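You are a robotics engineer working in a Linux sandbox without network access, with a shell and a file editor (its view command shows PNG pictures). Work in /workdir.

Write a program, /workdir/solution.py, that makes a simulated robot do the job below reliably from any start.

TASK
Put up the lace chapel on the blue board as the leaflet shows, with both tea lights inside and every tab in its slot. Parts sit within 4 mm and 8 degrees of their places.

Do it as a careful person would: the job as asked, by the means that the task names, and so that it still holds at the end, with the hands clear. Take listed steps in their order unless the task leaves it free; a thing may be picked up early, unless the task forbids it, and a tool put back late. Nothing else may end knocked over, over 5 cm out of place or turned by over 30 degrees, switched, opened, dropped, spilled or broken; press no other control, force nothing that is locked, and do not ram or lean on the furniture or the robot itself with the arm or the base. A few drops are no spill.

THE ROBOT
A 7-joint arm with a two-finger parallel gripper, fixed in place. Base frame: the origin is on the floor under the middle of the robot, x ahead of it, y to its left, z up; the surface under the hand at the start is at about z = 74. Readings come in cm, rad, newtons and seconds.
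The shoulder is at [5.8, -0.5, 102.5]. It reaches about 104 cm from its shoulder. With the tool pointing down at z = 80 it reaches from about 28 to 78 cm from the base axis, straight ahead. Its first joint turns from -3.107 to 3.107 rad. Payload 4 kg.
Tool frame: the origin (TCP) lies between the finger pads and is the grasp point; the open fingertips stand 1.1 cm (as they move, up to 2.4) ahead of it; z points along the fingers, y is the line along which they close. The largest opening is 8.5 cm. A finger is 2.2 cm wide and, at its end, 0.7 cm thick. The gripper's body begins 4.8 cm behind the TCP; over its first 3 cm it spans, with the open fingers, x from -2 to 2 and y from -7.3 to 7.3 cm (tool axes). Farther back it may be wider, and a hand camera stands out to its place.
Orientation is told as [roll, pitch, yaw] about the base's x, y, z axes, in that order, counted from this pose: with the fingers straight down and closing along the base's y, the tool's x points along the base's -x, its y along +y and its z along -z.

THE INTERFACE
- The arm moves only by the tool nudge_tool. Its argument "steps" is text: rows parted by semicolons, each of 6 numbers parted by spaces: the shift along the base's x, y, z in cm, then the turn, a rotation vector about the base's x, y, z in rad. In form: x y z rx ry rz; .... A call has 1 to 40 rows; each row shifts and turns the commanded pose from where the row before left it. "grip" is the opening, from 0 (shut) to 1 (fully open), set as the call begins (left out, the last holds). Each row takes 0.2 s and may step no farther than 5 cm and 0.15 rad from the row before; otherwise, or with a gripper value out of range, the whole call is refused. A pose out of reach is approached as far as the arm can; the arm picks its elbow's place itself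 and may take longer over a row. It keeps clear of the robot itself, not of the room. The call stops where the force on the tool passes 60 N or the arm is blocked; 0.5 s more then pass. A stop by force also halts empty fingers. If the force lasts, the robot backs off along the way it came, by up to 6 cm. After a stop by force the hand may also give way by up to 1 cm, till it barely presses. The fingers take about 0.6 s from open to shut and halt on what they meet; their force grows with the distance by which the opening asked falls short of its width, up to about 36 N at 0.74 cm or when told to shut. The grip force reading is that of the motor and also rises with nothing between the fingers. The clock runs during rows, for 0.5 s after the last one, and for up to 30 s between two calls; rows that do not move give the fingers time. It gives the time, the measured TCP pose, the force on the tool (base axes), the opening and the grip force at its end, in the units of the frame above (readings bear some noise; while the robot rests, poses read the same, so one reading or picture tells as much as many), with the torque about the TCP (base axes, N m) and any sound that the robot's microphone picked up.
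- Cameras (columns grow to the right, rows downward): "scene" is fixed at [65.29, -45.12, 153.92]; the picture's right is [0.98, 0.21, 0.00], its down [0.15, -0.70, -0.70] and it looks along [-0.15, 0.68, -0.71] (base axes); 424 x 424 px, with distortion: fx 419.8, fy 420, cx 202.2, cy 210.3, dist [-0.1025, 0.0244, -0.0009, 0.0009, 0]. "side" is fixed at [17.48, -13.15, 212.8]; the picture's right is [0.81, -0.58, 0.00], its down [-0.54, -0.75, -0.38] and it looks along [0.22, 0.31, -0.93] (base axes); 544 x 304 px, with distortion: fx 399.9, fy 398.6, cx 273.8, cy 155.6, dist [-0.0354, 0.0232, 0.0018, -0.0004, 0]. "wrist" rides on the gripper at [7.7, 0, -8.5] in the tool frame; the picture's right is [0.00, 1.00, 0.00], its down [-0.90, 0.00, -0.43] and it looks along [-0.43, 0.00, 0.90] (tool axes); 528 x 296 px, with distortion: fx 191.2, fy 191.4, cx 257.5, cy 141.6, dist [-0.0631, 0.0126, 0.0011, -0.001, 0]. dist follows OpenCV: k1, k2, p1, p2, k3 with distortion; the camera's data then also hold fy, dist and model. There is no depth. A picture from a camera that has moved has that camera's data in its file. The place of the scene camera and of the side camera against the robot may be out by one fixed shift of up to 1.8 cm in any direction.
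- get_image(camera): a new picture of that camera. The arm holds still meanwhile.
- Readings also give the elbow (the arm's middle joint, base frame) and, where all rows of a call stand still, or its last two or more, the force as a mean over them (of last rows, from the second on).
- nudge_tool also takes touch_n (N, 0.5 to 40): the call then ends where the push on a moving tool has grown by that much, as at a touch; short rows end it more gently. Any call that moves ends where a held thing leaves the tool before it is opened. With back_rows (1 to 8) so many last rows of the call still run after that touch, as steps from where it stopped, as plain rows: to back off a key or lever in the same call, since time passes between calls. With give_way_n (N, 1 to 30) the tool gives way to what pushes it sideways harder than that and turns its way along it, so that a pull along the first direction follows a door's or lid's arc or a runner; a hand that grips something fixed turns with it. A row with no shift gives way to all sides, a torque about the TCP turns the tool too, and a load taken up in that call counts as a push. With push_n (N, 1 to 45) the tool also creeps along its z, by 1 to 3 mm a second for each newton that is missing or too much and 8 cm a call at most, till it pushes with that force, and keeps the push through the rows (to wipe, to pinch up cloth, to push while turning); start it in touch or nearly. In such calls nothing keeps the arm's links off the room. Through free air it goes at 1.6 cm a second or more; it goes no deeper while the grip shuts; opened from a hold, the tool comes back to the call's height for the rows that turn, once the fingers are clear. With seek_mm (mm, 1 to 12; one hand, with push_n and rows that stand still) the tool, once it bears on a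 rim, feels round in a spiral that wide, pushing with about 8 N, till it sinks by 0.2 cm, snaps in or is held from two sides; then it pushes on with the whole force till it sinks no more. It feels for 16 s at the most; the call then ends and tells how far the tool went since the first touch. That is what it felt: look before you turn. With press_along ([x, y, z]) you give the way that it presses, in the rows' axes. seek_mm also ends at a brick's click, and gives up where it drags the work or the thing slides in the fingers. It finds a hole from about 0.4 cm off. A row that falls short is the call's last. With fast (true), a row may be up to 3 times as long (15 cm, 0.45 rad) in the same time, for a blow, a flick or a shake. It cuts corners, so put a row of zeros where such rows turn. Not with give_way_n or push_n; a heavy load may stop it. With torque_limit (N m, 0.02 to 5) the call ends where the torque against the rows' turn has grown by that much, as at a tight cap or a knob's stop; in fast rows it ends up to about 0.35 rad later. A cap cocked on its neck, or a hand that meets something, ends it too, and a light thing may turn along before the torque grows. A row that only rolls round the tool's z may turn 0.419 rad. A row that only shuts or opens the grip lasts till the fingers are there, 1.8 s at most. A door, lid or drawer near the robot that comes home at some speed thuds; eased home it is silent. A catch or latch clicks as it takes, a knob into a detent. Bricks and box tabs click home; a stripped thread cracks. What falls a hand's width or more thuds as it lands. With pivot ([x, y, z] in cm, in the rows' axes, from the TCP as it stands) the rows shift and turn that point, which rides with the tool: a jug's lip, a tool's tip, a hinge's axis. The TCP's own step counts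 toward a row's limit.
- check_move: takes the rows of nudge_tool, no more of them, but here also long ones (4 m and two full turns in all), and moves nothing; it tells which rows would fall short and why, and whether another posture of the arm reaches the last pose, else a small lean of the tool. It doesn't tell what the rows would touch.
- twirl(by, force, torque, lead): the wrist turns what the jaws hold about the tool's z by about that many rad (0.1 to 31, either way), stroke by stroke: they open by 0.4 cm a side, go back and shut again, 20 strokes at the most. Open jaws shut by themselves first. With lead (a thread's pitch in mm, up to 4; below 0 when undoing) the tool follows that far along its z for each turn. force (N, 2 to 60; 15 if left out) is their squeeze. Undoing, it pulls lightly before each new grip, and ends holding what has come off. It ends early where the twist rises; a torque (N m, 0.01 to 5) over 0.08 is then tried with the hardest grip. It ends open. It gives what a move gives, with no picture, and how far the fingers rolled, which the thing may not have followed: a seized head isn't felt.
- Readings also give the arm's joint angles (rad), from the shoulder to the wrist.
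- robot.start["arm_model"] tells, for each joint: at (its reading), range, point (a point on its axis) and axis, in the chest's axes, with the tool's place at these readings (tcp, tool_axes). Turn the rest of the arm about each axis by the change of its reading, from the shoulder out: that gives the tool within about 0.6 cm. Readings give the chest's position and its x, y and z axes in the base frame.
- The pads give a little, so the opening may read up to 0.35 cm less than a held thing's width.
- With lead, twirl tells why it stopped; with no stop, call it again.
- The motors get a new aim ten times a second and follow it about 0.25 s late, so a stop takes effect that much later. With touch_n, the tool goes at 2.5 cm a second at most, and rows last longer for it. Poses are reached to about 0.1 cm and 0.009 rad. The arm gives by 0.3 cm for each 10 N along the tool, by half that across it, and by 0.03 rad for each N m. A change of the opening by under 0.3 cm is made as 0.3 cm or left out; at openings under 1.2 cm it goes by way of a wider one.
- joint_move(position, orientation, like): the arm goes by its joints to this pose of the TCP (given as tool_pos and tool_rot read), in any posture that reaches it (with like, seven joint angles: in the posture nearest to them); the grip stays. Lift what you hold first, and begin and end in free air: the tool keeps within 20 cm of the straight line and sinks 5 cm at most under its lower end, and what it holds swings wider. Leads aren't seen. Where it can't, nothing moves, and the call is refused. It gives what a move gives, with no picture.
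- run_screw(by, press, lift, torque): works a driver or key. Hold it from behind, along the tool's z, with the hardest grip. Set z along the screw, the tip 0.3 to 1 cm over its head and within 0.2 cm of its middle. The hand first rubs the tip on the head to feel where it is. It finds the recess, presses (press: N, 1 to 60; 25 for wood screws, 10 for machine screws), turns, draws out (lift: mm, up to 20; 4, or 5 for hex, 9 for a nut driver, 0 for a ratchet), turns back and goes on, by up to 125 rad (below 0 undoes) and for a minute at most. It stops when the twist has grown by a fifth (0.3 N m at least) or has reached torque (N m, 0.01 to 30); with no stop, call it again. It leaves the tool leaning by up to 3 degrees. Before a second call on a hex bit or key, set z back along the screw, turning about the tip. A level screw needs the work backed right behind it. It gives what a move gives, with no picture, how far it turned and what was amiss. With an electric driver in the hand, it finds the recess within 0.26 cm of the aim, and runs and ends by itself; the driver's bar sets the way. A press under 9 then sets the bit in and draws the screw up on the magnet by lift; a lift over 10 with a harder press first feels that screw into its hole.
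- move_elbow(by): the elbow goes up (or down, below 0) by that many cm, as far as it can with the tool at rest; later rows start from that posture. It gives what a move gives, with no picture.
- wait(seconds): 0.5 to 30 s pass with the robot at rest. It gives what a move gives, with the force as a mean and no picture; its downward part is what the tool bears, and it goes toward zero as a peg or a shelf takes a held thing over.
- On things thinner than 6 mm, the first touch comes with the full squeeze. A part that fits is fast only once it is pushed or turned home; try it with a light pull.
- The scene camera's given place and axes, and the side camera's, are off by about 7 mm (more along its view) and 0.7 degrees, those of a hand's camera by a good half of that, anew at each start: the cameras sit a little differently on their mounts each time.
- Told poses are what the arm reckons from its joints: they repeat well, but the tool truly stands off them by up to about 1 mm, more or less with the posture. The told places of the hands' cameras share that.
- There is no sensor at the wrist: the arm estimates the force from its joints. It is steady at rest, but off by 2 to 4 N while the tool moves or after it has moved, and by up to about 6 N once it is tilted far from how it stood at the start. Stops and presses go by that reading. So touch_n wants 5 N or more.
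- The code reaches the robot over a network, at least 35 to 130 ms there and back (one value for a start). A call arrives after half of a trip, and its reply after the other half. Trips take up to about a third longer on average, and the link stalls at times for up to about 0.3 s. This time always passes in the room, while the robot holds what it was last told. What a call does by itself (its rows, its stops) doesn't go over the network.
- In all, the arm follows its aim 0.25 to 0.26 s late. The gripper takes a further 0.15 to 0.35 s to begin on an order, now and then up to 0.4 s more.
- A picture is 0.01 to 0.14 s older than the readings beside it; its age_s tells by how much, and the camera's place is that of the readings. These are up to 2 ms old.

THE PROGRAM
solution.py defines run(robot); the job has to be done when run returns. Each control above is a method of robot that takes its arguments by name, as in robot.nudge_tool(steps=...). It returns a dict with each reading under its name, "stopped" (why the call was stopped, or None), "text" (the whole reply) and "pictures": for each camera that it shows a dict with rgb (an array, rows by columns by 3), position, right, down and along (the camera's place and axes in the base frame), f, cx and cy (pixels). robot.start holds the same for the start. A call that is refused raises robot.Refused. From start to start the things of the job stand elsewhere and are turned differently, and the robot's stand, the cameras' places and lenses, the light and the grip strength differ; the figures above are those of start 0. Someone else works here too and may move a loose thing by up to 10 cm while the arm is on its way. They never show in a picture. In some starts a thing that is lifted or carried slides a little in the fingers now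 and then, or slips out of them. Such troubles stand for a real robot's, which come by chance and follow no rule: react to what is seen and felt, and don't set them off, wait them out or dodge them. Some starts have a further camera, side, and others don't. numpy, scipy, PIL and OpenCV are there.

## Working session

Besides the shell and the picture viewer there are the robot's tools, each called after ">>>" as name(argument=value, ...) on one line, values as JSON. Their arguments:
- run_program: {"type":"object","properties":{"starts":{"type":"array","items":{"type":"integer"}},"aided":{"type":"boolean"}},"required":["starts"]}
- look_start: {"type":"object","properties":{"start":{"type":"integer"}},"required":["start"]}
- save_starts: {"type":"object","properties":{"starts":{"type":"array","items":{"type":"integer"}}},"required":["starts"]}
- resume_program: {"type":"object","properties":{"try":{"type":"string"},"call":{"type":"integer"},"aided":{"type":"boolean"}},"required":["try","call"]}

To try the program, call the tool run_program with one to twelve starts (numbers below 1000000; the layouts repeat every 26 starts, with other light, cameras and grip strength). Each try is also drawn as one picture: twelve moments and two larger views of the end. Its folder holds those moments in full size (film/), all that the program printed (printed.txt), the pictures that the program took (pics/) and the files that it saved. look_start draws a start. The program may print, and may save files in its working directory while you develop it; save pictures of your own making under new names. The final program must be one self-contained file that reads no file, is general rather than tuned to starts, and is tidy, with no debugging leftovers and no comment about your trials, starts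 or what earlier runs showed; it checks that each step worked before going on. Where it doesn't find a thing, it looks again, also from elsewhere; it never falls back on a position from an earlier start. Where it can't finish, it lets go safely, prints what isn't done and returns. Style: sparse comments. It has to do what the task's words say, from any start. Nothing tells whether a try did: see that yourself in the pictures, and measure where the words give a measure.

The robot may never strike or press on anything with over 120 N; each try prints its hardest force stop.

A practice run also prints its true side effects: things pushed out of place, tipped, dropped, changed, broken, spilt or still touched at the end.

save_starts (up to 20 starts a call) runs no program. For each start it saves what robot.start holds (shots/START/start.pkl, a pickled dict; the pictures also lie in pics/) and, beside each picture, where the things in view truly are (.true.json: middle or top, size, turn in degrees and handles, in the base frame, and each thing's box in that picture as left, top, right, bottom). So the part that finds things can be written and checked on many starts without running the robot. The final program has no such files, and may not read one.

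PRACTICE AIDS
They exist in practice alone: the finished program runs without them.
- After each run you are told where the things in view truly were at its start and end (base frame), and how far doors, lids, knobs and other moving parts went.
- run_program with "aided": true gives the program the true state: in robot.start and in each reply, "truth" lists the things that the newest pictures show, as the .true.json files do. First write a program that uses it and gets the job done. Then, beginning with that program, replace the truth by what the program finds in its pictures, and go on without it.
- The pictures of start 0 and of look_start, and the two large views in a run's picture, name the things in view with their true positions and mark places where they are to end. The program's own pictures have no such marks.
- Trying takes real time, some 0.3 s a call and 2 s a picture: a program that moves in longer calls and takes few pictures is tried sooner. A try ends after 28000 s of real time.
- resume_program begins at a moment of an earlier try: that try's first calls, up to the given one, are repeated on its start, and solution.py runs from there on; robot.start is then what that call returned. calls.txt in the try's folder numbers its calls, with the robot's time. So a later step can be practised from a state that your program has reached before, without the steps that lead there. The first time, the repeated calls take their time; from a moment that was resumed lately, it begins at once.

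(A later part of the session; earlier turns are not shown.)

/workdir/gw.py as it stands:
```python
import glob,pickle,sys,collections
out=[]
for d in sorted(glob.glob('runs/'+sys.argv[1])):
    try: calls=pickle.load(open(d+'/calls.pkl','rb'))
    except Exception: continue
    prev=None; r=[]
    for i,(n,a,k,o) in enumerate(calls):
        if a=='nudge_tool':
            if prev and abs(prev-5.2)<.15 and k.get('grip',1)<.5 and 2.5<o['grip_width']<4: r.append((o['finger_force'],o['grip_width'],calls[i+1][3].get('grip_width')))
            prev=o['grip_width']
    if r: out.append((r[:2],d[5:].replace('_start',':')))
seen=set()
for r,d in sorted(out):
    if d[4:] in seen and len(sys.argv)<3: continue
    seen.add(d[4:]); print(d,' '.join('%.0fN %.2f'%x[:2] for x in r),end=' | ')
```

>>> run_program(starts=[532,533,534,535,536,537,538,539,540,541,542,543])

```text
start 532: the program ran to its end; ended at 923 s after 633 calls; force stops 0; side effects: none; picture: runs/041_start532/film.png
truly, at the start (base frame, cm): blue slotted board middle [57.8, 20.2, 75.1], turned -47.0 degrees; lace fence middle [32.1, 27.1, 76.8], turned -47.0 degrees; lace fence middle [34.9, 29.7, 76.8], turned -47.0 degrees; lace fence middle [37.7, 32.3, 76.8], turned -47.0 degrees; lace fence middle [40.4, 34.9, 76.8], turned -47.0 degrees; tall lace wall middle [43.3, 37.6, 81.1], turned -47.0 degrees; tall lace wall middle [46.1, 40.2, 81.1], turned -47.0 degrees; tall lace wall middle [48.9, 42.8, 81.1], turned -47.0 degrees; tall lace wall middle [51.6, 45.4, 81.1], turned -47.0 degrees; lace fir middle [64.1, -11.3, 79.2], turned -50.0 degrees; lace fir middle [67.0, -8.9, 79.2], turned -50.0 degrees; lace fir middle [69.9, -6.5, 79.2], turned -50.0 degrees; long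 lace wall middle [72.8, -4.0, 77.9], turned -50.0 degrees; long lace wall middle [75.7, -1.6, 77.9], turned -50.0 degrees; lace gable middle [78.7, 0.8, 79.9], turned -50.0 degrees; lace gable middle [81.6, 3.3, 79.9], turned -50.0 degrees
truly, at the end (base frame, cm): blue slotted board middle [57.6, 20.1, 75.1], turned -47.0 degrees; lace fence middle [49.3, 20.1, 76.8], turned 132.0 degrees; lace fence middle [45.0, 24.7, 76.8], turned -48.0 degrees; lace fence middle [61.2, 7.1, 76.8], turned 132.0 degrees; lace fence middle [56.9, 11.8, 76.8], turned 133.0 degrees; tall lace wall middle [56.9, 25.0, 81.1], turned -138.0 degrees; tall lace wall middle [53.1, 25.2, 81.1], turned 132.0 degrees; tall lace wall middle [53.3, 29.0, 81.1], turned -137.0 degrees; tall lace wall middle [57.1, 28.8, 81.1], turned 133.0 degrees; lace fir middle [70.7, 14.0, 79.2], turned -47.0 degrees; lace fir middle [51.9, 33.0, 79.2], turned 132.0 degrees; lace fir middle [66.3, 9.9, 79.2], turned -47.0 degrees; long lace wall middle [59.7, 16.7, 77.9], turned -47.0 degrees; long lace wall middle [65.0, 21.6, 77.9], turned -47.0 degrees; lace gable middle [66.0, 15.1, 79.9], turned 43.0 degrees; lace gable middle [58.6, 23.2, 79.9], turned 43.0 degrees
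The chapel is up.

start 533: the program ran to its end; ended at 792 s after 571 calls; force stops 0; side effects: none; picture: runs/041_start533/film.png
truly, at the start (base frame, cm): blue slotted board middle [46.3, -10.4, 75.1], turned -172.0 degrees; lace fence middle [35.5, 9.2, 76.8], turned -91.0 degrees; lace fence middle [39.3, 9.1, 76.8], turned -91.0 degrees; lace fence middle [43.1, 9.0, 76.8], turned -91.0 degrees; lace fence middle [46.9, 9.0, 76.8], turned -91.0 degrees; tall lace wall middle [50.8, 8.9, 81.1], turned -91.0 degrees; tall lace wall middle [54.6, 8.8, 81.1], turned -91.0 degrees; tall lace wall middle [58.4, 8.7, 81.1], turned -91.0 degrees; tall lace wall middle [62.2, 8.6, 81.1], turned -91.0 degrees; lace fir middle [35.2, -29.8, 79.2], turned -92.0 degrees; lace fir middle [39.0, -30.0, 79.2], turned -92.0 degrees; lace fir middle [42.8, -30.1, 79.2], turned -92.0 degrees; long lace wall middle [46.6, -30.2, 77.9], turned -92.0 degrees; long lace wall middle [50.4, -30.4, 77.9], turned -92.0 degrees; lace gable middle [54.1, -30.5, 79.9], turned -92.0 degrees; lace gable middle [57.9, -30.6, 79.9], turned -92.0 degrees
truly, at the end (base frame, cm): blue slotted board middle [46.3, -10.4, 75.1], turned -172.0 degrees; lace fence middle [57.2, -2.5, 76.8], turned -172.0 degrees; lace fence middle [33.5, -6.0, 76.8], turned -171.0 degrees; lace fence middle [39.8, -5.1, 76.8], turned -172.0 degrees; lace fence middle [50.9, -3.4, 76.8], turned -172.0 degrees; tall lace wall middle [50.8, -12.5, 81.1], turned 98.0 degrees; tall lace wall middle [53.0, -9.5, 81.1], turned -172.0 degrees; tall lace wall middle [56.1, -11.8, 81.1], turned 99.0 degrees; tall lace wall middle [53.8, -14.8, 81.1], turned -171.0 degrees; lace fir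 middle [33.8, -17.8, 79.2], turned 8.0 degrees; lace fir middle [32.9, -11.8, 79.2], turned 8.0 degrees; lace fir middle [60.2, -12.8, 79.2], turned 8.0 degrees; long lace wall middle [43.3, -17.3, 77.9], turned 8.0 degrees; long lace wall middle [42.3, -10.1, 77.9], turned 9.0 degrees; lace gable middle [37.4, -14.5, 79.9], turned -82.0 degrees; lace gable middle [48.2, -12.9, 79.9], turned -82.0 degrees
The chapel is up.

start 534: the program ran to its end; ended at 870 s after 624 calls; force stops 0; side effects: none; picture: runs/041_start534/film.png
truly, at the start (base frame, cm): blue slotted board middle [47.7, -35.3, 75.1], turned 5.0 degrees; lace fence middle [32.9, -6.8, 76.8], turned -116.0 degrees; lace fence middle [36.3, -8.5, 76.8], turned -116.0 degrees; lace fence middle [39.7, -10.1, 76.8], turned -116.0 degrees; lace fence middle [43.2, -11.8, 76.8], turned -116.0 degrees; tall lace wall middle [46.7, -13.5, 81.1], turned -116.0 degrees; tall lace wall middle [50.1, -15.1, 81.1], turned -116.0 degrees; tall lace wall middle [53.6, -16.8, 81.1], turned -116.0 degrees; tall lace wall middle [57.0, -18.4, 81.1], turned -116.0 degrees; lace fir middle [37.5, -53.9, 79.2], turned -96.0 degrees; lace fir middle [41.2, -54.2, 79.2], turned -96.0 degrees; lace fir middle [45.0, -54.6, 79.2], turned -96.0 degrees; long lace wall middle [48.8, -55.0, 77.9], turned -96.0 degrees; long lace wall middle [52.6, -55.4, 77.9], turned -96.0 degrees; lace gable middle [56.4, -55.8, 79.9], turned -96.0 degrees; lace gable middle [60.1, -56.2, 79.9], turned -96.0 degrees
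truly, at the end (base frame, cm): blue slotted board middle [47.6, -35.2, 75.1], turned 5.0 degrees; lace fence middle [42.5, -41.9, 76.8], turned 5.0 degrees; lace fence middle [53.8, -40.9, 76.8], turned -175.0 degrees; lace fence middle [36.2, -42.5, 76.8], turned -175.0 degrees; lace fence middle [60.1, -40.3, 76.8], turned -175.0 degrees; tall lace wall middle [40.8, -35.8, 81.1], turned -175.0 degrees; tall lace wall middle [43.2, -32.9, 81.1], turned 95.0 degrees; tall lace wall middle [37.9, -33.4, 81.1], turned 95.0 degrees; tall lace wall middle [40.3, -30.4, 81.1], turned -175.0 degrees; lace fir middle [33.8, -32.0, 79.2], turned -175.0 degrees; lace fir middle [60.5, -28.5, 79.2], turned 5.0 degrees; lace fir middle [60.9, -34.5, 79.2], turned 5.0 degrees; long lace wall middle [51.5, -35.7, 77.9], turned 5.0 degrees; long lace wall middle [50.8, -28.5, 77.9], turned 5.0 degrees; lace gable middle [56.7, -31.6, 79.9], turned -85.0 degrees; lace gable middle [45.6, -32.6, 79.9], turned 95.0 degrees
The chapel is up.

start 535: the program ran to its end; ended at 869 s after 585 calls; force stops 0; side effects: none; picture: runs/041_start535/film.png
truly, at the start (base frame, cm): blue slotted board middle [48.5, -22.6, 75.1], turned -14.0 degrees; lace fence middle [34.4, 1.0, 76.8], turned -94.0 degrees; lace fence middle [38.2, 0.7, 76.8], turned -94.0 degrees; lace fence middle [42.0, 0.4, 76.8], turned -94.0 degrees; lace fence middle [45.8, 0.1, 76.8], turned -94.0 degrees; tall lace wall middle [49.7, -0.2, 81.1], turned -94.0 degrees; tall lace wall middle [53.5, -0.4, 81.1], turned -94.0 degrees; tall lace wall middle [57.3, -0.7, 81.1], turned -94.0 degrees; tall lace wall middle [61.1, -1.0, 81.1], turned -94.0 degrees; lace fir middle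 [33.3, -42.4, 79.2], turned -94.0 degrees; lace fir middle [37.1, -42.7, 79.2], turned -94.0 degrees; lace fir middle [40.9, -42.9, 79.2], turned -94.0 degrees; long lace wall middle [44.6, -43.2, 77.9], turned -94.0 degrees; long lace wall middle [48.4, -43.4, 77.9], turned -94.0 degrees; lace gable middle [52.2, -43.7, 79.9], turned -94.0 degrees; lace gable middle [56.0, -43.9, 79.9], turned -94.0 degrees
truly, at the end (base frame, cm): blue slotted board middle [48.4, -22.7, 75.1], turned -14.0 degrees; lace fence middle [41.5, -27.3, 76.8], turned -14.0 degrees; lace fence middle [52.3, -30.0, 76.8], turned 166.0 degrees; lace fence middle [58.6, -31.6, 76.8], turned 166.0 degrees; lace fence middle [35.3, -25.8, 76.8], turned 166.0 degrees; tall lace wall middle [45.1, -19.0, 81.1], turned 76.0 degrees; tall lace wall middle [41.9, -20.9, 81.1], turned 166.0 degrees; tall lace wall middle [43.2, -15.7, 81.1], turned 166.0 degrees; tall lace wall middle [40.0, -17.7, 81.1], turned 76.0 degrees; lace fir middle [62.7, -20.5, 79.2], turned -14.0 degrees; lace fir middle [61.3, -26.4, 79.2], turned -14.0 degrees; lace fir middle [36.5, -15.1, 79.2], turned 166.0 degrees; long lace wall middle [52.0, -24.4, 77.9], turned -14.0 degrees; long lace wall middle [53.7, -17.4, 77.9], turned -14.0 degrees; lace gable middle [58.2, -22.2, 79.9], turned -104.0 degrees; lace gable middle [47.6, -19.5, 79.9], turned -104.0 degrees
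The chapel is up.

start 536: the program ran to its end; ended at 1059 s after 697 calls; force stops 0; side effects: none; picture: runs/041_start536/film.png
truly, at the start (base frame, cm): blue slotted board middle [46.3, -14.9, 75.1], turned 161.0 degrees; lace fence middle [31.9, 4.0, 76.8], turned -90.0 degrees; lace fence middle [35.7, 4.0, 76.8], turned -90.0 degrees; lace fence middle [39.5, 4.0, 76.8], turned -90.0 degrees; lace fence middle [43.3, 4.0, 76.8], turned -90.0 degrees; tall lace wall middle [47.2, 4.0, 81.1], turned -90.0 degrees; tall lace wall middle [51.0, 4.0, 81.1], turned -90.0 degrees; tall lace wall middle [54.8, 4.0, 81.1], turned -90.0 degrees; tall lace wall middle [58.6, 4.0, 81.1], turned -90.0 degrees; lace fir middle [40.3, -45.1, 79.2], turned -110.0 degrees; lace fir middle [43.9, -46.4, 79.2], turned -110.0 degrees; lace fir middle [47.5, -47.7, 79.2], turned -110.0 degrees; long lace wall middle [51.0, -49.0, 77.9], turned -110.0 degrees; long lace wall middle [54.6, -50.4, 77.9], turned -110.0 degrees; lace gable middle [58.2, -51.7, 79.9], turned -110.0 degrees; lace gable middle [61.7, -53.0, 79.9], turned -110.0 degrees
truly, at the end (base frame, cm): blue slotted board middle [46.3, -14.4, 75.1], turned 162.0 degrees; lace fence middle [53.5, -10.3, 76.8], turned 162.0 degrees; lace fence middle [59.6, -12.3, 76.8], turned 162.0 degrees; lace fence middle [42.9, -6.8, 76.8], turned 162.0 degrees; lace fence middle [36.8, -4.8, 76.8], turned 162.0 degrees; tall lace wall middle [52.7, -16.6, 81.1], turned 162.0 degrees; tall lace wall middle [54.4, -20.0, 81.1], turned 72.0 degrees; tall lace wall middle [49.4, -18.4, 81.1], turned 72.0 degrees; tall lace wall middle [51.0, -21.8, 81.1], turned 162.0 degrees; lace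 fir middle [57.6, -22.9, 79.2], turned -18.0 degrees; lace fir middle [31.8, -15.5, 79.2], turned -18.0 degrees; lace fir middle [33.8, -9.8, 79.2], turned -18.0 degrees; long lace wall middle [40.7, -19.3, 77.9], turned -18.0 degrees; long lace wall middle [42.9, -12.5, 77.9], turned -18.0 degrees; lace gable middle [36.4, -14.1, 79.9], turned 72.0 degrees; lace gable middle [47.0, -17.6, 79.9], turned 72.0 degrees
The chapel is up.

start 537: the program ran to its end; ended at 1018 s after 651 calls; force stops 0; side effects: none; picture: runs/041_start537/film.png
truly, at the start (base frame, cm): blue slotted board middle [52.6, 32.6, 75.1], turned -45.0 degrees; lace fence middle [25.2, 36.6, 76.8], turned -42.0 degrees; lace fence middle [27.7, 39.4, 76.8], turned -42.0 degrees; lace fence middle [30.3, 42.3, 76.8], turned -42.0 degrees; lace fence middle [32.8, 45.1, 76.8], turned -42.0 degrees; tall lace wall middle [35.4, 48.0, 81.1], turned -42.0 degrees; tall lace wall middle [37.9, 50.9, 81.1], turned -42.0 degrees; tall lace wall middle [40.4, 53.7, 81.1], turned -42.0 degrees; tall lace wall middle [43.0, 56.6, 81.1], turned -42.0 degrees; lace fir middle [65.9, 1.7, 79.2], turned -37.0 degrees; lace fir middle [68.2, 4.7, 79.2], turned -37.0 degrees; lace fir middle [70.5, 7.8, 79.2], turned -37.0 degrees; long lace wall middle [72.8, 10.8, 77.9], turned -37.0 degrees; long lace wall middle [75.1, 13.8, 77.9], turned -37.0 degrees; lace gable middle [77.3, 16.9, 79.9], turned -37.0 degrees; lace gable middle [79.6, 19.9, 79.9], turned -37.0 degrees
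truly, at the end (base frame, cm): blue slotted board middle [52.7, 32.5, 75.1], turned -45.0 degrees; lace fence middle [56.8, 19.6, 76.8], turned 135.0 degrees; lace fence middle [44.3, 32.1, 76.8], turned 135.0 degrees; lace fence middle [39.9, 36.6, 76.8], turned -45.0 degrees; lace fence middle [52.3, 24.1, 76.8], turned 135.0 degrees; tall lace wall middle [51.8, 37.3, 81.1], turned -135.0 degrees; tall lace wall middle [48.0, 37.3, 81.1], turned 135.0 degrees; tall lace wall middle [48.0, 41.2, 81.1], turned -135.0 degrees; tall lace wall middle [51.8, 41.1, 81.1], turned 135.0 degrees; lace fir middle [46.4, 45.1, 79.2], turned 135.0 degrees; lace fir middle [61.8, 22.6, 79.2], turned -45.0 degrees; lace fir middle [66.0, 26.9, 79.2], turned -45.0 degrees; long lace wall middle [54.9, 29.2, 77.9], turned -45.0 degrees; long lace wall middle [59.9, 34.3, 77.9], turned -45.0 degrees; lace gable middle [61.4, 27.8, 79.9], turned 45.0 degrees; lace gable middle [53.6, 35.6, 79.9], turned 45.0 degrees
The chapel is up.

start 538: the program ran to its end; ended at 849 s after 624 calls; force stops 0; side effects: none; picture: runs/041_start538/film.png
truly, at the start (base frame, cm): blue slotted board middle [52.7, 30.1, 75.1], turned -40.0 degrees; lace fence middle [28.8, 39.0, 76.8], turned -44.0 degrees; lace fence middle [31.4, 41.7, 76.8], turned -44.0 degrees; lace fence middle [34.1, 44.4, 76.8], turned -44.0 degrees; lace fence middle [36.7, 47.1, 76.8], turned -44.0 degrees; tall lace wall middle [39.5, 49.9, 81.1], turned -44.0 degrees; tall lace wall middle [42.1, 52.7, 81.1], turned -44.0 degrees; tall lace wall middle [44.8, 55.4, 81.1], turned -44.0 degrees; tall lace wall middle [47.4, 58.1, 81.1], turned -44.0 degrees; lace fir middle [70.1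, 3.8, 79.2], turned -37.0 degrees; lace fir middle [72.4, 6.8, 79.2], turned -37.0 degrees; lace fir middle [74.6, 9.9, 79.2], turned -37.0 degrees; long lace wall middle [76.9, 12.9, 77.9], turned -37.0 degrees; long lace wall middle [79.2, 16.0, 77.9], turned -37.0 degrees; lace gable middle [81.5, 19.0, 79.9], turned -37.0 degrees; lace gable middle [83.8, 22.1, 79.9], turned -37.0 degrees
truly, at the end (base frame, cm): blue slotted board middle [52.6, 30.1, 75.1], turned -40.0 degrees; lace fence middle [44.3, 29.0, 76.8], turned 140.0 degrees; lace fence middle [39.4, 33.0, 76.8], turned -40.0 degrees; lace fence middle [52.8, 21.8, 76.8], turned 140.0 degrees; lace fence middle [57.8, 17.7, 76.8], turned 140.0 degrees; tall lace wall middle [51.2, 34.9, 81.1], turned -130.0 degrees; tall lace wall middle [47.0, 38.4, 81.1], turned -130.0 degrees; tall lace wall middle [50.8, 38.7, 81.1], turned 140.0 degrees; tall lace wall middle [47.4, 34.5, 81.1], turned -40.0 degrees; lace fir middle [45.1, 42.2, 79.2], turned 140.0 degrees; lace fir middle [66.3, 25.8, 79.2], turned -40.0 degrees; lace fir middle [62.5, 21.2, 79.2], turned -40.0 degrees; long lace wall middle [59.7, 32.5, 77.9], turned -40.0 degrees; long lace wall middle [55.0, 27.0, 77.9], turned -40.0 degrees; lace gable middle [53.1, 33.2, 79.9], turned 50.0 degrees; lace gable middle [61.5, 26.2, 79.9], turned 50.0 degrees
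The chapel is up.

start 539: the program ran to its end; ended at 1064 s after 782 calls; force stops 0; side effects: none; picture: runs/041_start539/film.png
truly, at the start (base frame, cm): blue slotted board middle [59.0, 30.8, 75.1], turned -23.0 degrees; lace fence middle [27.3, 32.5, 76.8], turned -44.0 degrees; lace fence middle [29.9, 35.2, 76.8], turned -44.0 degrees; lace fence middle [32.5, 38.0, 76.8], turned -44.0 degrees; lace fence middle [35.2, 40.7, 76.8], turned -44.0 degrees; tall lace wall middle [37.9, 43.6, 81.1], turned -44.0 degrees; tall lace wall middle [40.5, 46.3, 81.1], turned -44.0 degrees; tall lace wall middle [43.2, 49.0, 81.1], turned -44.0 degrees; tall lace wall middle [45.8, 51.8, 81.1], turned -44.0 degrees; lace fir middle [64.7, -1.0, 79.2], turned -49.0 degrees; lace fir middle [67.6, 1.5, 79.2], turned -49.0 degrees; lace fir middle [70.5, 4.0, 79.2], turned -49.0 degrees; long lace wall middle [73.4, 6.5, 77.9], turned -49.0 degrees; long lace wall middle [76.3, 9.0, 77.9], turned -49.0 degrees; lace gable middle [79.1, 11.4, 79.9], turned -49.0 degrees; lace gable middle [82.0, 13.9, 79.9], turned -49.0 degrees
truly, at the end (base frame, cm): blue slotted board middle [58.8, 30.9, 75.1], turned -24.0 degrees; lace fence middle [51.1, 27.5, 76.8], turned 156.0 degrees; lace fence middle [67.2, 20.5, 76.8], turned 157.0 degrees; lace fence middle [61.4, 23.0, 76.8], turned 156.0 degrees; lace fence middle [45.2, 30.1, 76.8], turned 156.0 degrees; tall lace wall middle [56.1, 35.1, 81.1], turned -114.0 degrees; tall lace wall middle [51.1, 37.3, 81.1], turned -114.0 degrees; tall lace wall middle [52.6, 33.8, 81.1], turned 156.0 degrees; tall lace wall middle [54.7, 38.7, 81.1], turned 156.0 degrees; lace fir middle [48.2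, 40.4, 79.2], turned 156.0 degrees; lace fir middle [70.8, 25.1, 79.2], turned -24.0 degrees; lace fir middle [73.3, 30.6, 79.2], turned -24.0 degrees; long lace wall middle [62.0, 28.7, 77.9], turned -24.0 degrees; long lace wall middle [64.9, 35.2, 77.9], turned -24.0 degrees; lace gable middle [68.5, 29.8, 79.9], turned 66.0 degrees; lace gable middle [58.4, 34.2, 79.9], turned 66.0 degrees
The chapel is up.

start 540: the program ran to its end; ended at 860 s after 587 calls; force stops 0; side effects: none; picture: runs/041_start540/film.png
truly, at the start (base frame, cm): blue slotted board middle [50.1, 25.9, 75.1], turned 43.0 degrees; lace fence middle [27.7, 27.3, 76.8], turned -40.0 degrees; lace fence middle [30.1, 30.2, 76.8], turned -40.0 degrees; lace fence middle [32.6, 33.1, 76.8], turned -40.0 degrees; lace fence middle [35.0, 36.0, 76.8], turned -40.0 degrees; tall lace wall middle [37.6, 39.0, 81.1], turned -40.0 degrees; tall lace wall middle [40.0, 41.9, 81.1], turned -40.0 degrees; tall lace wall middle [42.5, 44.8, 81.1], turned -40.0 degrees; tall lace wall middle [44.9, 47.7, 81.1], turned -40.0 degrees; lace fir middle [56.1, -5.2, 79.2], turned -52.0 degrees; lace fir middle [59.0, -2.9, 79.2], turned -52.0 degrees; lace fir middle [62.0, -0.5, 79.2], turned -52.0 degrees; long lace wall middle [65.0, 1.8, 77.9], turned -52.0 degrees; long lace wall middle [68.0, 4.2, 77.9], turned -52.0 degrees; lace gable middle [71.0, 6.5, 79.9], turned -52.0 degrees; lace gable middle [74.0, 8.9, 79.9], turned -52.0 degrees
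truly, at the end (base frame, cm): blue slotted board middle [50.0, 26.0, 75.1], turned 43.0 degrees; lace fence middle [50.2, 17.6, 76.8], turned -136.0 degrees; lace fence middle [58.3, 25.3, 76.8], turned -137.0 degrees; lace fence middle [63.0, 29.7, 76.8], turned -137.0 degrees; lace fence middle [45.6, 13.3, 76.8], turned -137.0 degrees; tall lace wall middle [45.0, 21.5, 81.1], turned -137.0 degrees; tall lace wall middle [41.3, 21.5, 81.1], turned 133.0 degrees; tall lace wall middle [45.0, 25.2, 81.1], turned 133.0 degrees; tall lace wall middle [41.3, 25.2, 81.2], turned -137.0 degrees; lace fir middle [56.0, 39.2, 79.2], turned 44.0 degrees; lace fir middle [60.1, 34.9, 79.2], turned 43.0 degrees; lace fir middle [37.2, 20.1, 79.2], turned -137.0 degrees; long lace wall middle [53.4, 28.1, 77.9], turned 43.0 degrees; long lace wall middle [48.5, 33.4, 77.9], turned 44.0 degrees; lace gable middle [46.9, 26.9, 79.9], turned -47.0 degrees; lace gable middle [54.9, 34.5, 79.9], turned -47.0 degrees
The chapel is up.

start 541: the program ran to its end; ended at 1257 s after 798 calls; force stops 0; side effects: none; picture: runs/041_start541/film.png
truly, at the start (base frame, cm): blue slotted board middle [55.2, 20.6, 75.1], turned -120.0 degrees; lace fence middle [27.0, 32.7, 76.8], turned -53.0 degrees; lace fence middle [30.1, 35.0, 76.8], turned -53.0 degrees; lace fence middle [33.1, 37.3, 76.8], turned -53.0 degrees; lace fence middle [36.1, 39.6, 76.8], turned -53.0 degrees; tall lace wall middle [39.3, 42.0, 81.1], turned -53.0 degrees; tall lace wall middle [42.3, 44.3, 81.1], turned -53.0 degrees; tall lace wall middle [45.3, 46.6, 81.1], turned -53.0 degrees; tall lace wall middle [48.3, 48.9, 81.1], turned -53.0 degrees; lace fir middle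 [61.0, -10.0, 79.2], turned -35.0 degrees; lace fir middle [63.2, -6.9, 79.2], turned -35.0 degrees; lace fir middle [65.3, -3.7, 79.2], turned -35.0 degrees; long lace wall middle [67.5, -0.6, 77.9], turned -35.0 degrees; long lace wall middle [69.7, 2.5, 77.9], turned -35.0 degrees; lace gable middle [71.8, 5.6, 79.9], turned -35.0 degrees; lace gable middle [74.0, 8.8, 79.9], turned -35.0 degrees
truly, at the end (base frame, cm): blue slotted board middle [55.2, 20.5, 75.1], turned -120.0 degrees; lace fence middle [55.9, 34.0, 76.8], turned -120.0 degrees; lace fence middle [47.1, 18.8, 76.8], turned -120.0 degrees; lace fence middle [52.7, 28.5, 76.8], turned 60.0 degrees; lace fence middle [43.8, 13.3, 76.8], turned -120.0 degrees; tall lace wall middle [59.8, 22.6, 81.1], turned 150.0 degrees; tall lace wall middle [58.7, 26.4, 81.1], turned -120.0 degrees; tall lace wall middle [62.5, 27.3, 81.1], turned 150.0 degrees; tall lace wall middle [63.3, 23.7, 81.1], turned -120.0 degrees; lace fir middle [53.2, 6.2, 79.2], turned 60.0 degrees; lace fir middle [48.0, 9.2, 79.2], turned 60.0 degrees; lace fir middle [65.8, 29.8, 79.2], turned 60.0 degrees; long lace wall middle [52.6, 17.5, 77.9], turned 60.0 degrees; long lace wall middle [58.8, 13.9, 77.9], turned 60.0 degrees; lace gable middle [52.9, 10.8, 79.9], turned -30.0 degrees; lace gable middle [58.5, 20.5, 79.9], turned -30.0 degrees
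The chapel is up.

start 542: the program ran to its end; ended at 845 s after 598 calls; force stops 0; side effects: none; picture: runs/041_start542/film.png
truly, at the start (base frame, cm): blue slotted board middle [47.7, -15.0, 75.1], turned -80.0 degrees; lace fence middle [31.9, 9.0, 76.8], turned -90.0 degrees; lace fence middle [35.7, 9.0, 76.8], turned -90.0 degrees; lace fence middle [39.5, 9.0, 76.8], turned -90.0 degrees; lace fence middle [43.3, 9.0, 76.8], turned -90.0 degrees; tall lace wall middle [47.2, 9.0, 81.1], turned -90.0 degrees; tall lace wall middle [51.0, 9.0, 81.1], turned -90.0 degrees; tall lace wall middle [54.8, 9.0, 81.1], turned -90.0 degrees; tall lace wall middle [58.6, 9.0, 81.1], turned -90.0 degrees; lace fir middle [35.9, -42.9, 79.2], turned -92.0 degrees; lace fir middle [39.7, -43.0, 79.2], turned -92.0 degrees; lace fir middle [43.5, -43.1, 79.2], turned -92.0 degrees; long lace wall middle [47.3, -43.3, 77.9], turned -92.0 degrees; long lace wall middle [51.1, -43.4, 77.9], turned -92.0 degrees; lace gable middle [54.9, -43.5, 79.9], turned -92.0 degrees; lace gable middle [58.7, -43.7, 79.9], turned -92.0 degrees
truly, at the end (base frame, cm): blue slotted board middle [47.7, -15.0, 75.1], turned -80.0 degrees; lace fence middle [39.5, -4.3, 76.8], turned -80.0 degrees; lace fence middle [40.6, -10.5, 76.8], turned 100.0 degrees; lace fence middle [42.6, -21.5, 76.8], turned 100.0 degrees; lace fence middle [43.7, -27.8, 76.8], turned 100.0 degrees; tall lace wall middle [49.7, -10.4, 81.1], turned -170.0 degrees; tall lace wall middle [48.7, -5.1, 81.1], turned -170.0 degrees; tall lace wall middle [46.6, -8.2, 81.1], turned 100.0 degrees; tall lace wall middle [51.8, -7.3, 81.1], turned 100.0 degrees; lace fir middle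 [55.4, -27.2, 79.2], turned -80.0 degrees; lace fir middle [49.5, -28.2, 79.2], turned -80.0 degrees; lace fir middle [49.8, -1.0, 79.2], turned 100.0 degrees; long lace wall middle [47.6, -19.0, 77.9], turned -80.0 degrees; long lace wall middle [54.7, -17.7, 77.9], turned -80.0 degrees; lace gable middle [52.1, -23.7, 79.9], turned 10.0 degrees; lace gable middle [50.2, -12.9, 79.9], turned 10.0 degrees
The chapel is up.

start 543: the program ran to its end; ended at 825 s after 571 calls; force stops 0; side effects: none; picture: runs/041_start543/film.png
truly, at the start (base frame, cm): blue slotted board middle [45.0, 36.4, 75.1], turned -154.0 degrees; lace fence middle [19.7, 39.5, 76.8], turned -45.0 degrees; lace fence middle [22.4, 42.2, 76.8], turned -45.0 degrees; lace fence middle [25.1, 44.9, 76.8], turned -45.0 degrees; lace fence middle [27.8, 47.6, 76.8], turned -45.0 degrees; tall lace wall middle [30.6, 50.4, 81.1], turned -45.0 degrees; tall lace wall middle [33.3, 53.1, 81.1], turned -45.0 degrees; tall lace wall middle [35.9, 55.7, 81.1], turned -45.0 degrees; tall lace wall middle [38.6, 58.4, 81.1], turned -45.0 degrees; lace fir middle [56.4, 7.2, 79.2], turned -44.0 degrees; lace fir middle [59.1, 9.9, 79.2], turned -44.0 degrees; lace fir middle [61.8, 12.6, 79.2], turned -44.0 degrees; long lace wall middle [64.4, 15.3, 77.9], turned -44.0 degrees; long lace wall middle [67.1, 18.0, 77.9], turned -44.0 degrees; lace gable middle [69.7, 20.7, 79.9], turned -44.0 degrees; lace gable middle [72.4, 23.4, 79.9], turned -44.0 degrees
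truly, at the end (base frame, cm): blue slotted board middle [45.0, 36.4, 75.1], turned -154.0 degrees; lace fence middle [53.1, 47.1, 76.8], turned -154.0 degrees; lace fence middle [47.3, 44.4, 76.8], turned 26.0 degrees; lace fence middle [31.4, 36.8, 76.8], turned -154.0 degrees; lace fence middle [37.2, 39.5, 76.8], turned -154.0 degrees; tall lace wall middle [51.2, 39.2, 81.1], turned -154.0 degrees; tall lace wall middle [49.9, 35.6, 81.1], turned -64.0 degrees; tall lace wall middle [54.8, 37.9, 81.1], turned -65.0 degrees; tall lace wall middle [53.5, 34.3, 81.1], turned -154.0 degrees; lace fir middle [59.0, 38.1, 79.2], turned 26.0 degrees; lace fir middle [35.3, 25.6, 79.2], turned 26.0 degrees; lace fir middle [32.6, 31.0, 79.2], turned 26.0 degrees; long lace wall middle [41.1, 35.4, 77.9], turned 26.0 degrees; long lace wall middle [44.2, 28.9, 77.9], turned 26.0 degrees; lace gable middle [47.7, 34.5, 79.9], turned 116.0 degrees; lace gable middle [37.7, 29.7, 79.9], turned -65.0 degrees
The chapel is up.
```

```bash
cd /workdir && rm -rf src_bak6; cp -r src src_bak6; python3 rs.py '041_*' | cut -c1-250; python3 gw.py '041*'
```

```text
# 041_start532
345 roof: !356 part left tool! [376 ro 1.81 0° z0.1]
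376 roof: !386 part left tool! [406 ro 1.84 0° z0.0]
# 041_start533
# 041_start534
523 fir: t5
# 041_start535
# 041_start536
48 tea light: !60 part left tool! [79 te 1.93 0° z1.7] R0:pinch3.55>board g3.53 [118 te 1.82 0° z1.8]
188 gable: !199 part left tool! [220 ga 1.47 12° z1.3] R0:face>board g0.23 t1 [262 ga 1.79 0° z0.6]
# 041_start537
370 fence: !382 part left tool! [401 fe 1.89 88° z1.8] R35:pinch4.3>deck g4.19 !412 part left tool! [431 fe 1.71 87° z1.8] R20:scoop>board g0.26 t1 [477 fe 1.63 0° z0.5]
# 041_start538
74 tea light: !78 tea light was moved!
103 gable: t6
# 041_start539
100 gable: t14
255 gable: t6
525 roof: ELSEWHERE ELSEWHERE
708 fir: !724 part left tool! [744 fi 1.54 0° z0.5]
# 041_start540
# 041_start541
436 fence: !445 part left tool! [464 fe 1.78 90° z1.9] R29:pinch5.8>deck g5.8 [507 fe 1.78 87° z1.8] R12:scoop>board g0.24 !517 part left tool! [538 fe 1.77 90° z1.9] R30:pinch4.3>deck g4.28 [583 fe 1.81 88° z1.8] R12:scoop>board g0.24 t2 [646 fe 2.0
# 041_start542
# 041_start543
041:536 0N 3.83 0N 3.83 | 041:542 0N 3.84 0N 3.84 | 041:534 0N 3.87 0N 3.83 | 041:535 0N 3.88 0N 3.84 | 041:543 0N 3.83 0N 3.83 | 041:537 0N 3.84 0N 3.84 | 041:541 0N 3.84 0N 3.84 | 041:538 0N 3.84 0N 3.84 | 041:539 0N 3.87 0N 3.80 | 041:540 0N 3.88 0N 3.80 | 041:533 0N 3.88 0N 3.88 | 041:532 0N 3.89 0N 3.84 | 
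```

```bash
cd /workdir && ls && ls runs | tail -15 && python3 fin.py && wc -l solution.py
```

```text
T5.pkl
ba.py
bm.py
body.py
cc.py
cs.py
d2.sh
dd.py
dev.py
dry.py
e1.py
e2.py
e3.py
e4.py
e5.py
ed.py
ev.py
fin.py
found.pkl
gw.py
keep
lg.py
lib.py
mem.py
mk.py
mo.py
mont.py
nd.py
o1.txt
o2.txt
oor.py
pg.py
pics
pr.py
prof.py
pv.py
rs.py
runs
shots
sl.py
sm.py
solution.py
sq.py
src
src_bak1
src_bak2
src_bak3
src_bak4
src_bak5
src_bak6
ss.py
start0
sur.py
sv.py
sy.py
t1.py
t10.py
t11.py
t12.py
t13.py
t14.py
t15.py
t2.py
t3.py
t4.py
t5.py
t6.py
t7.py
t8.py
t9.py
tr.py
v
wb.py
wb2.py
x
xlib.py
040_start10
040_start526
040_start529
041_start532
041_start533
041_start534
041_start535
041_start536
041_start537
041_start538
041_start539
041_start540
041_start541
041_start542
041_start543
unused score in search
unused score in search
1821 lines
1820 solution.py
```

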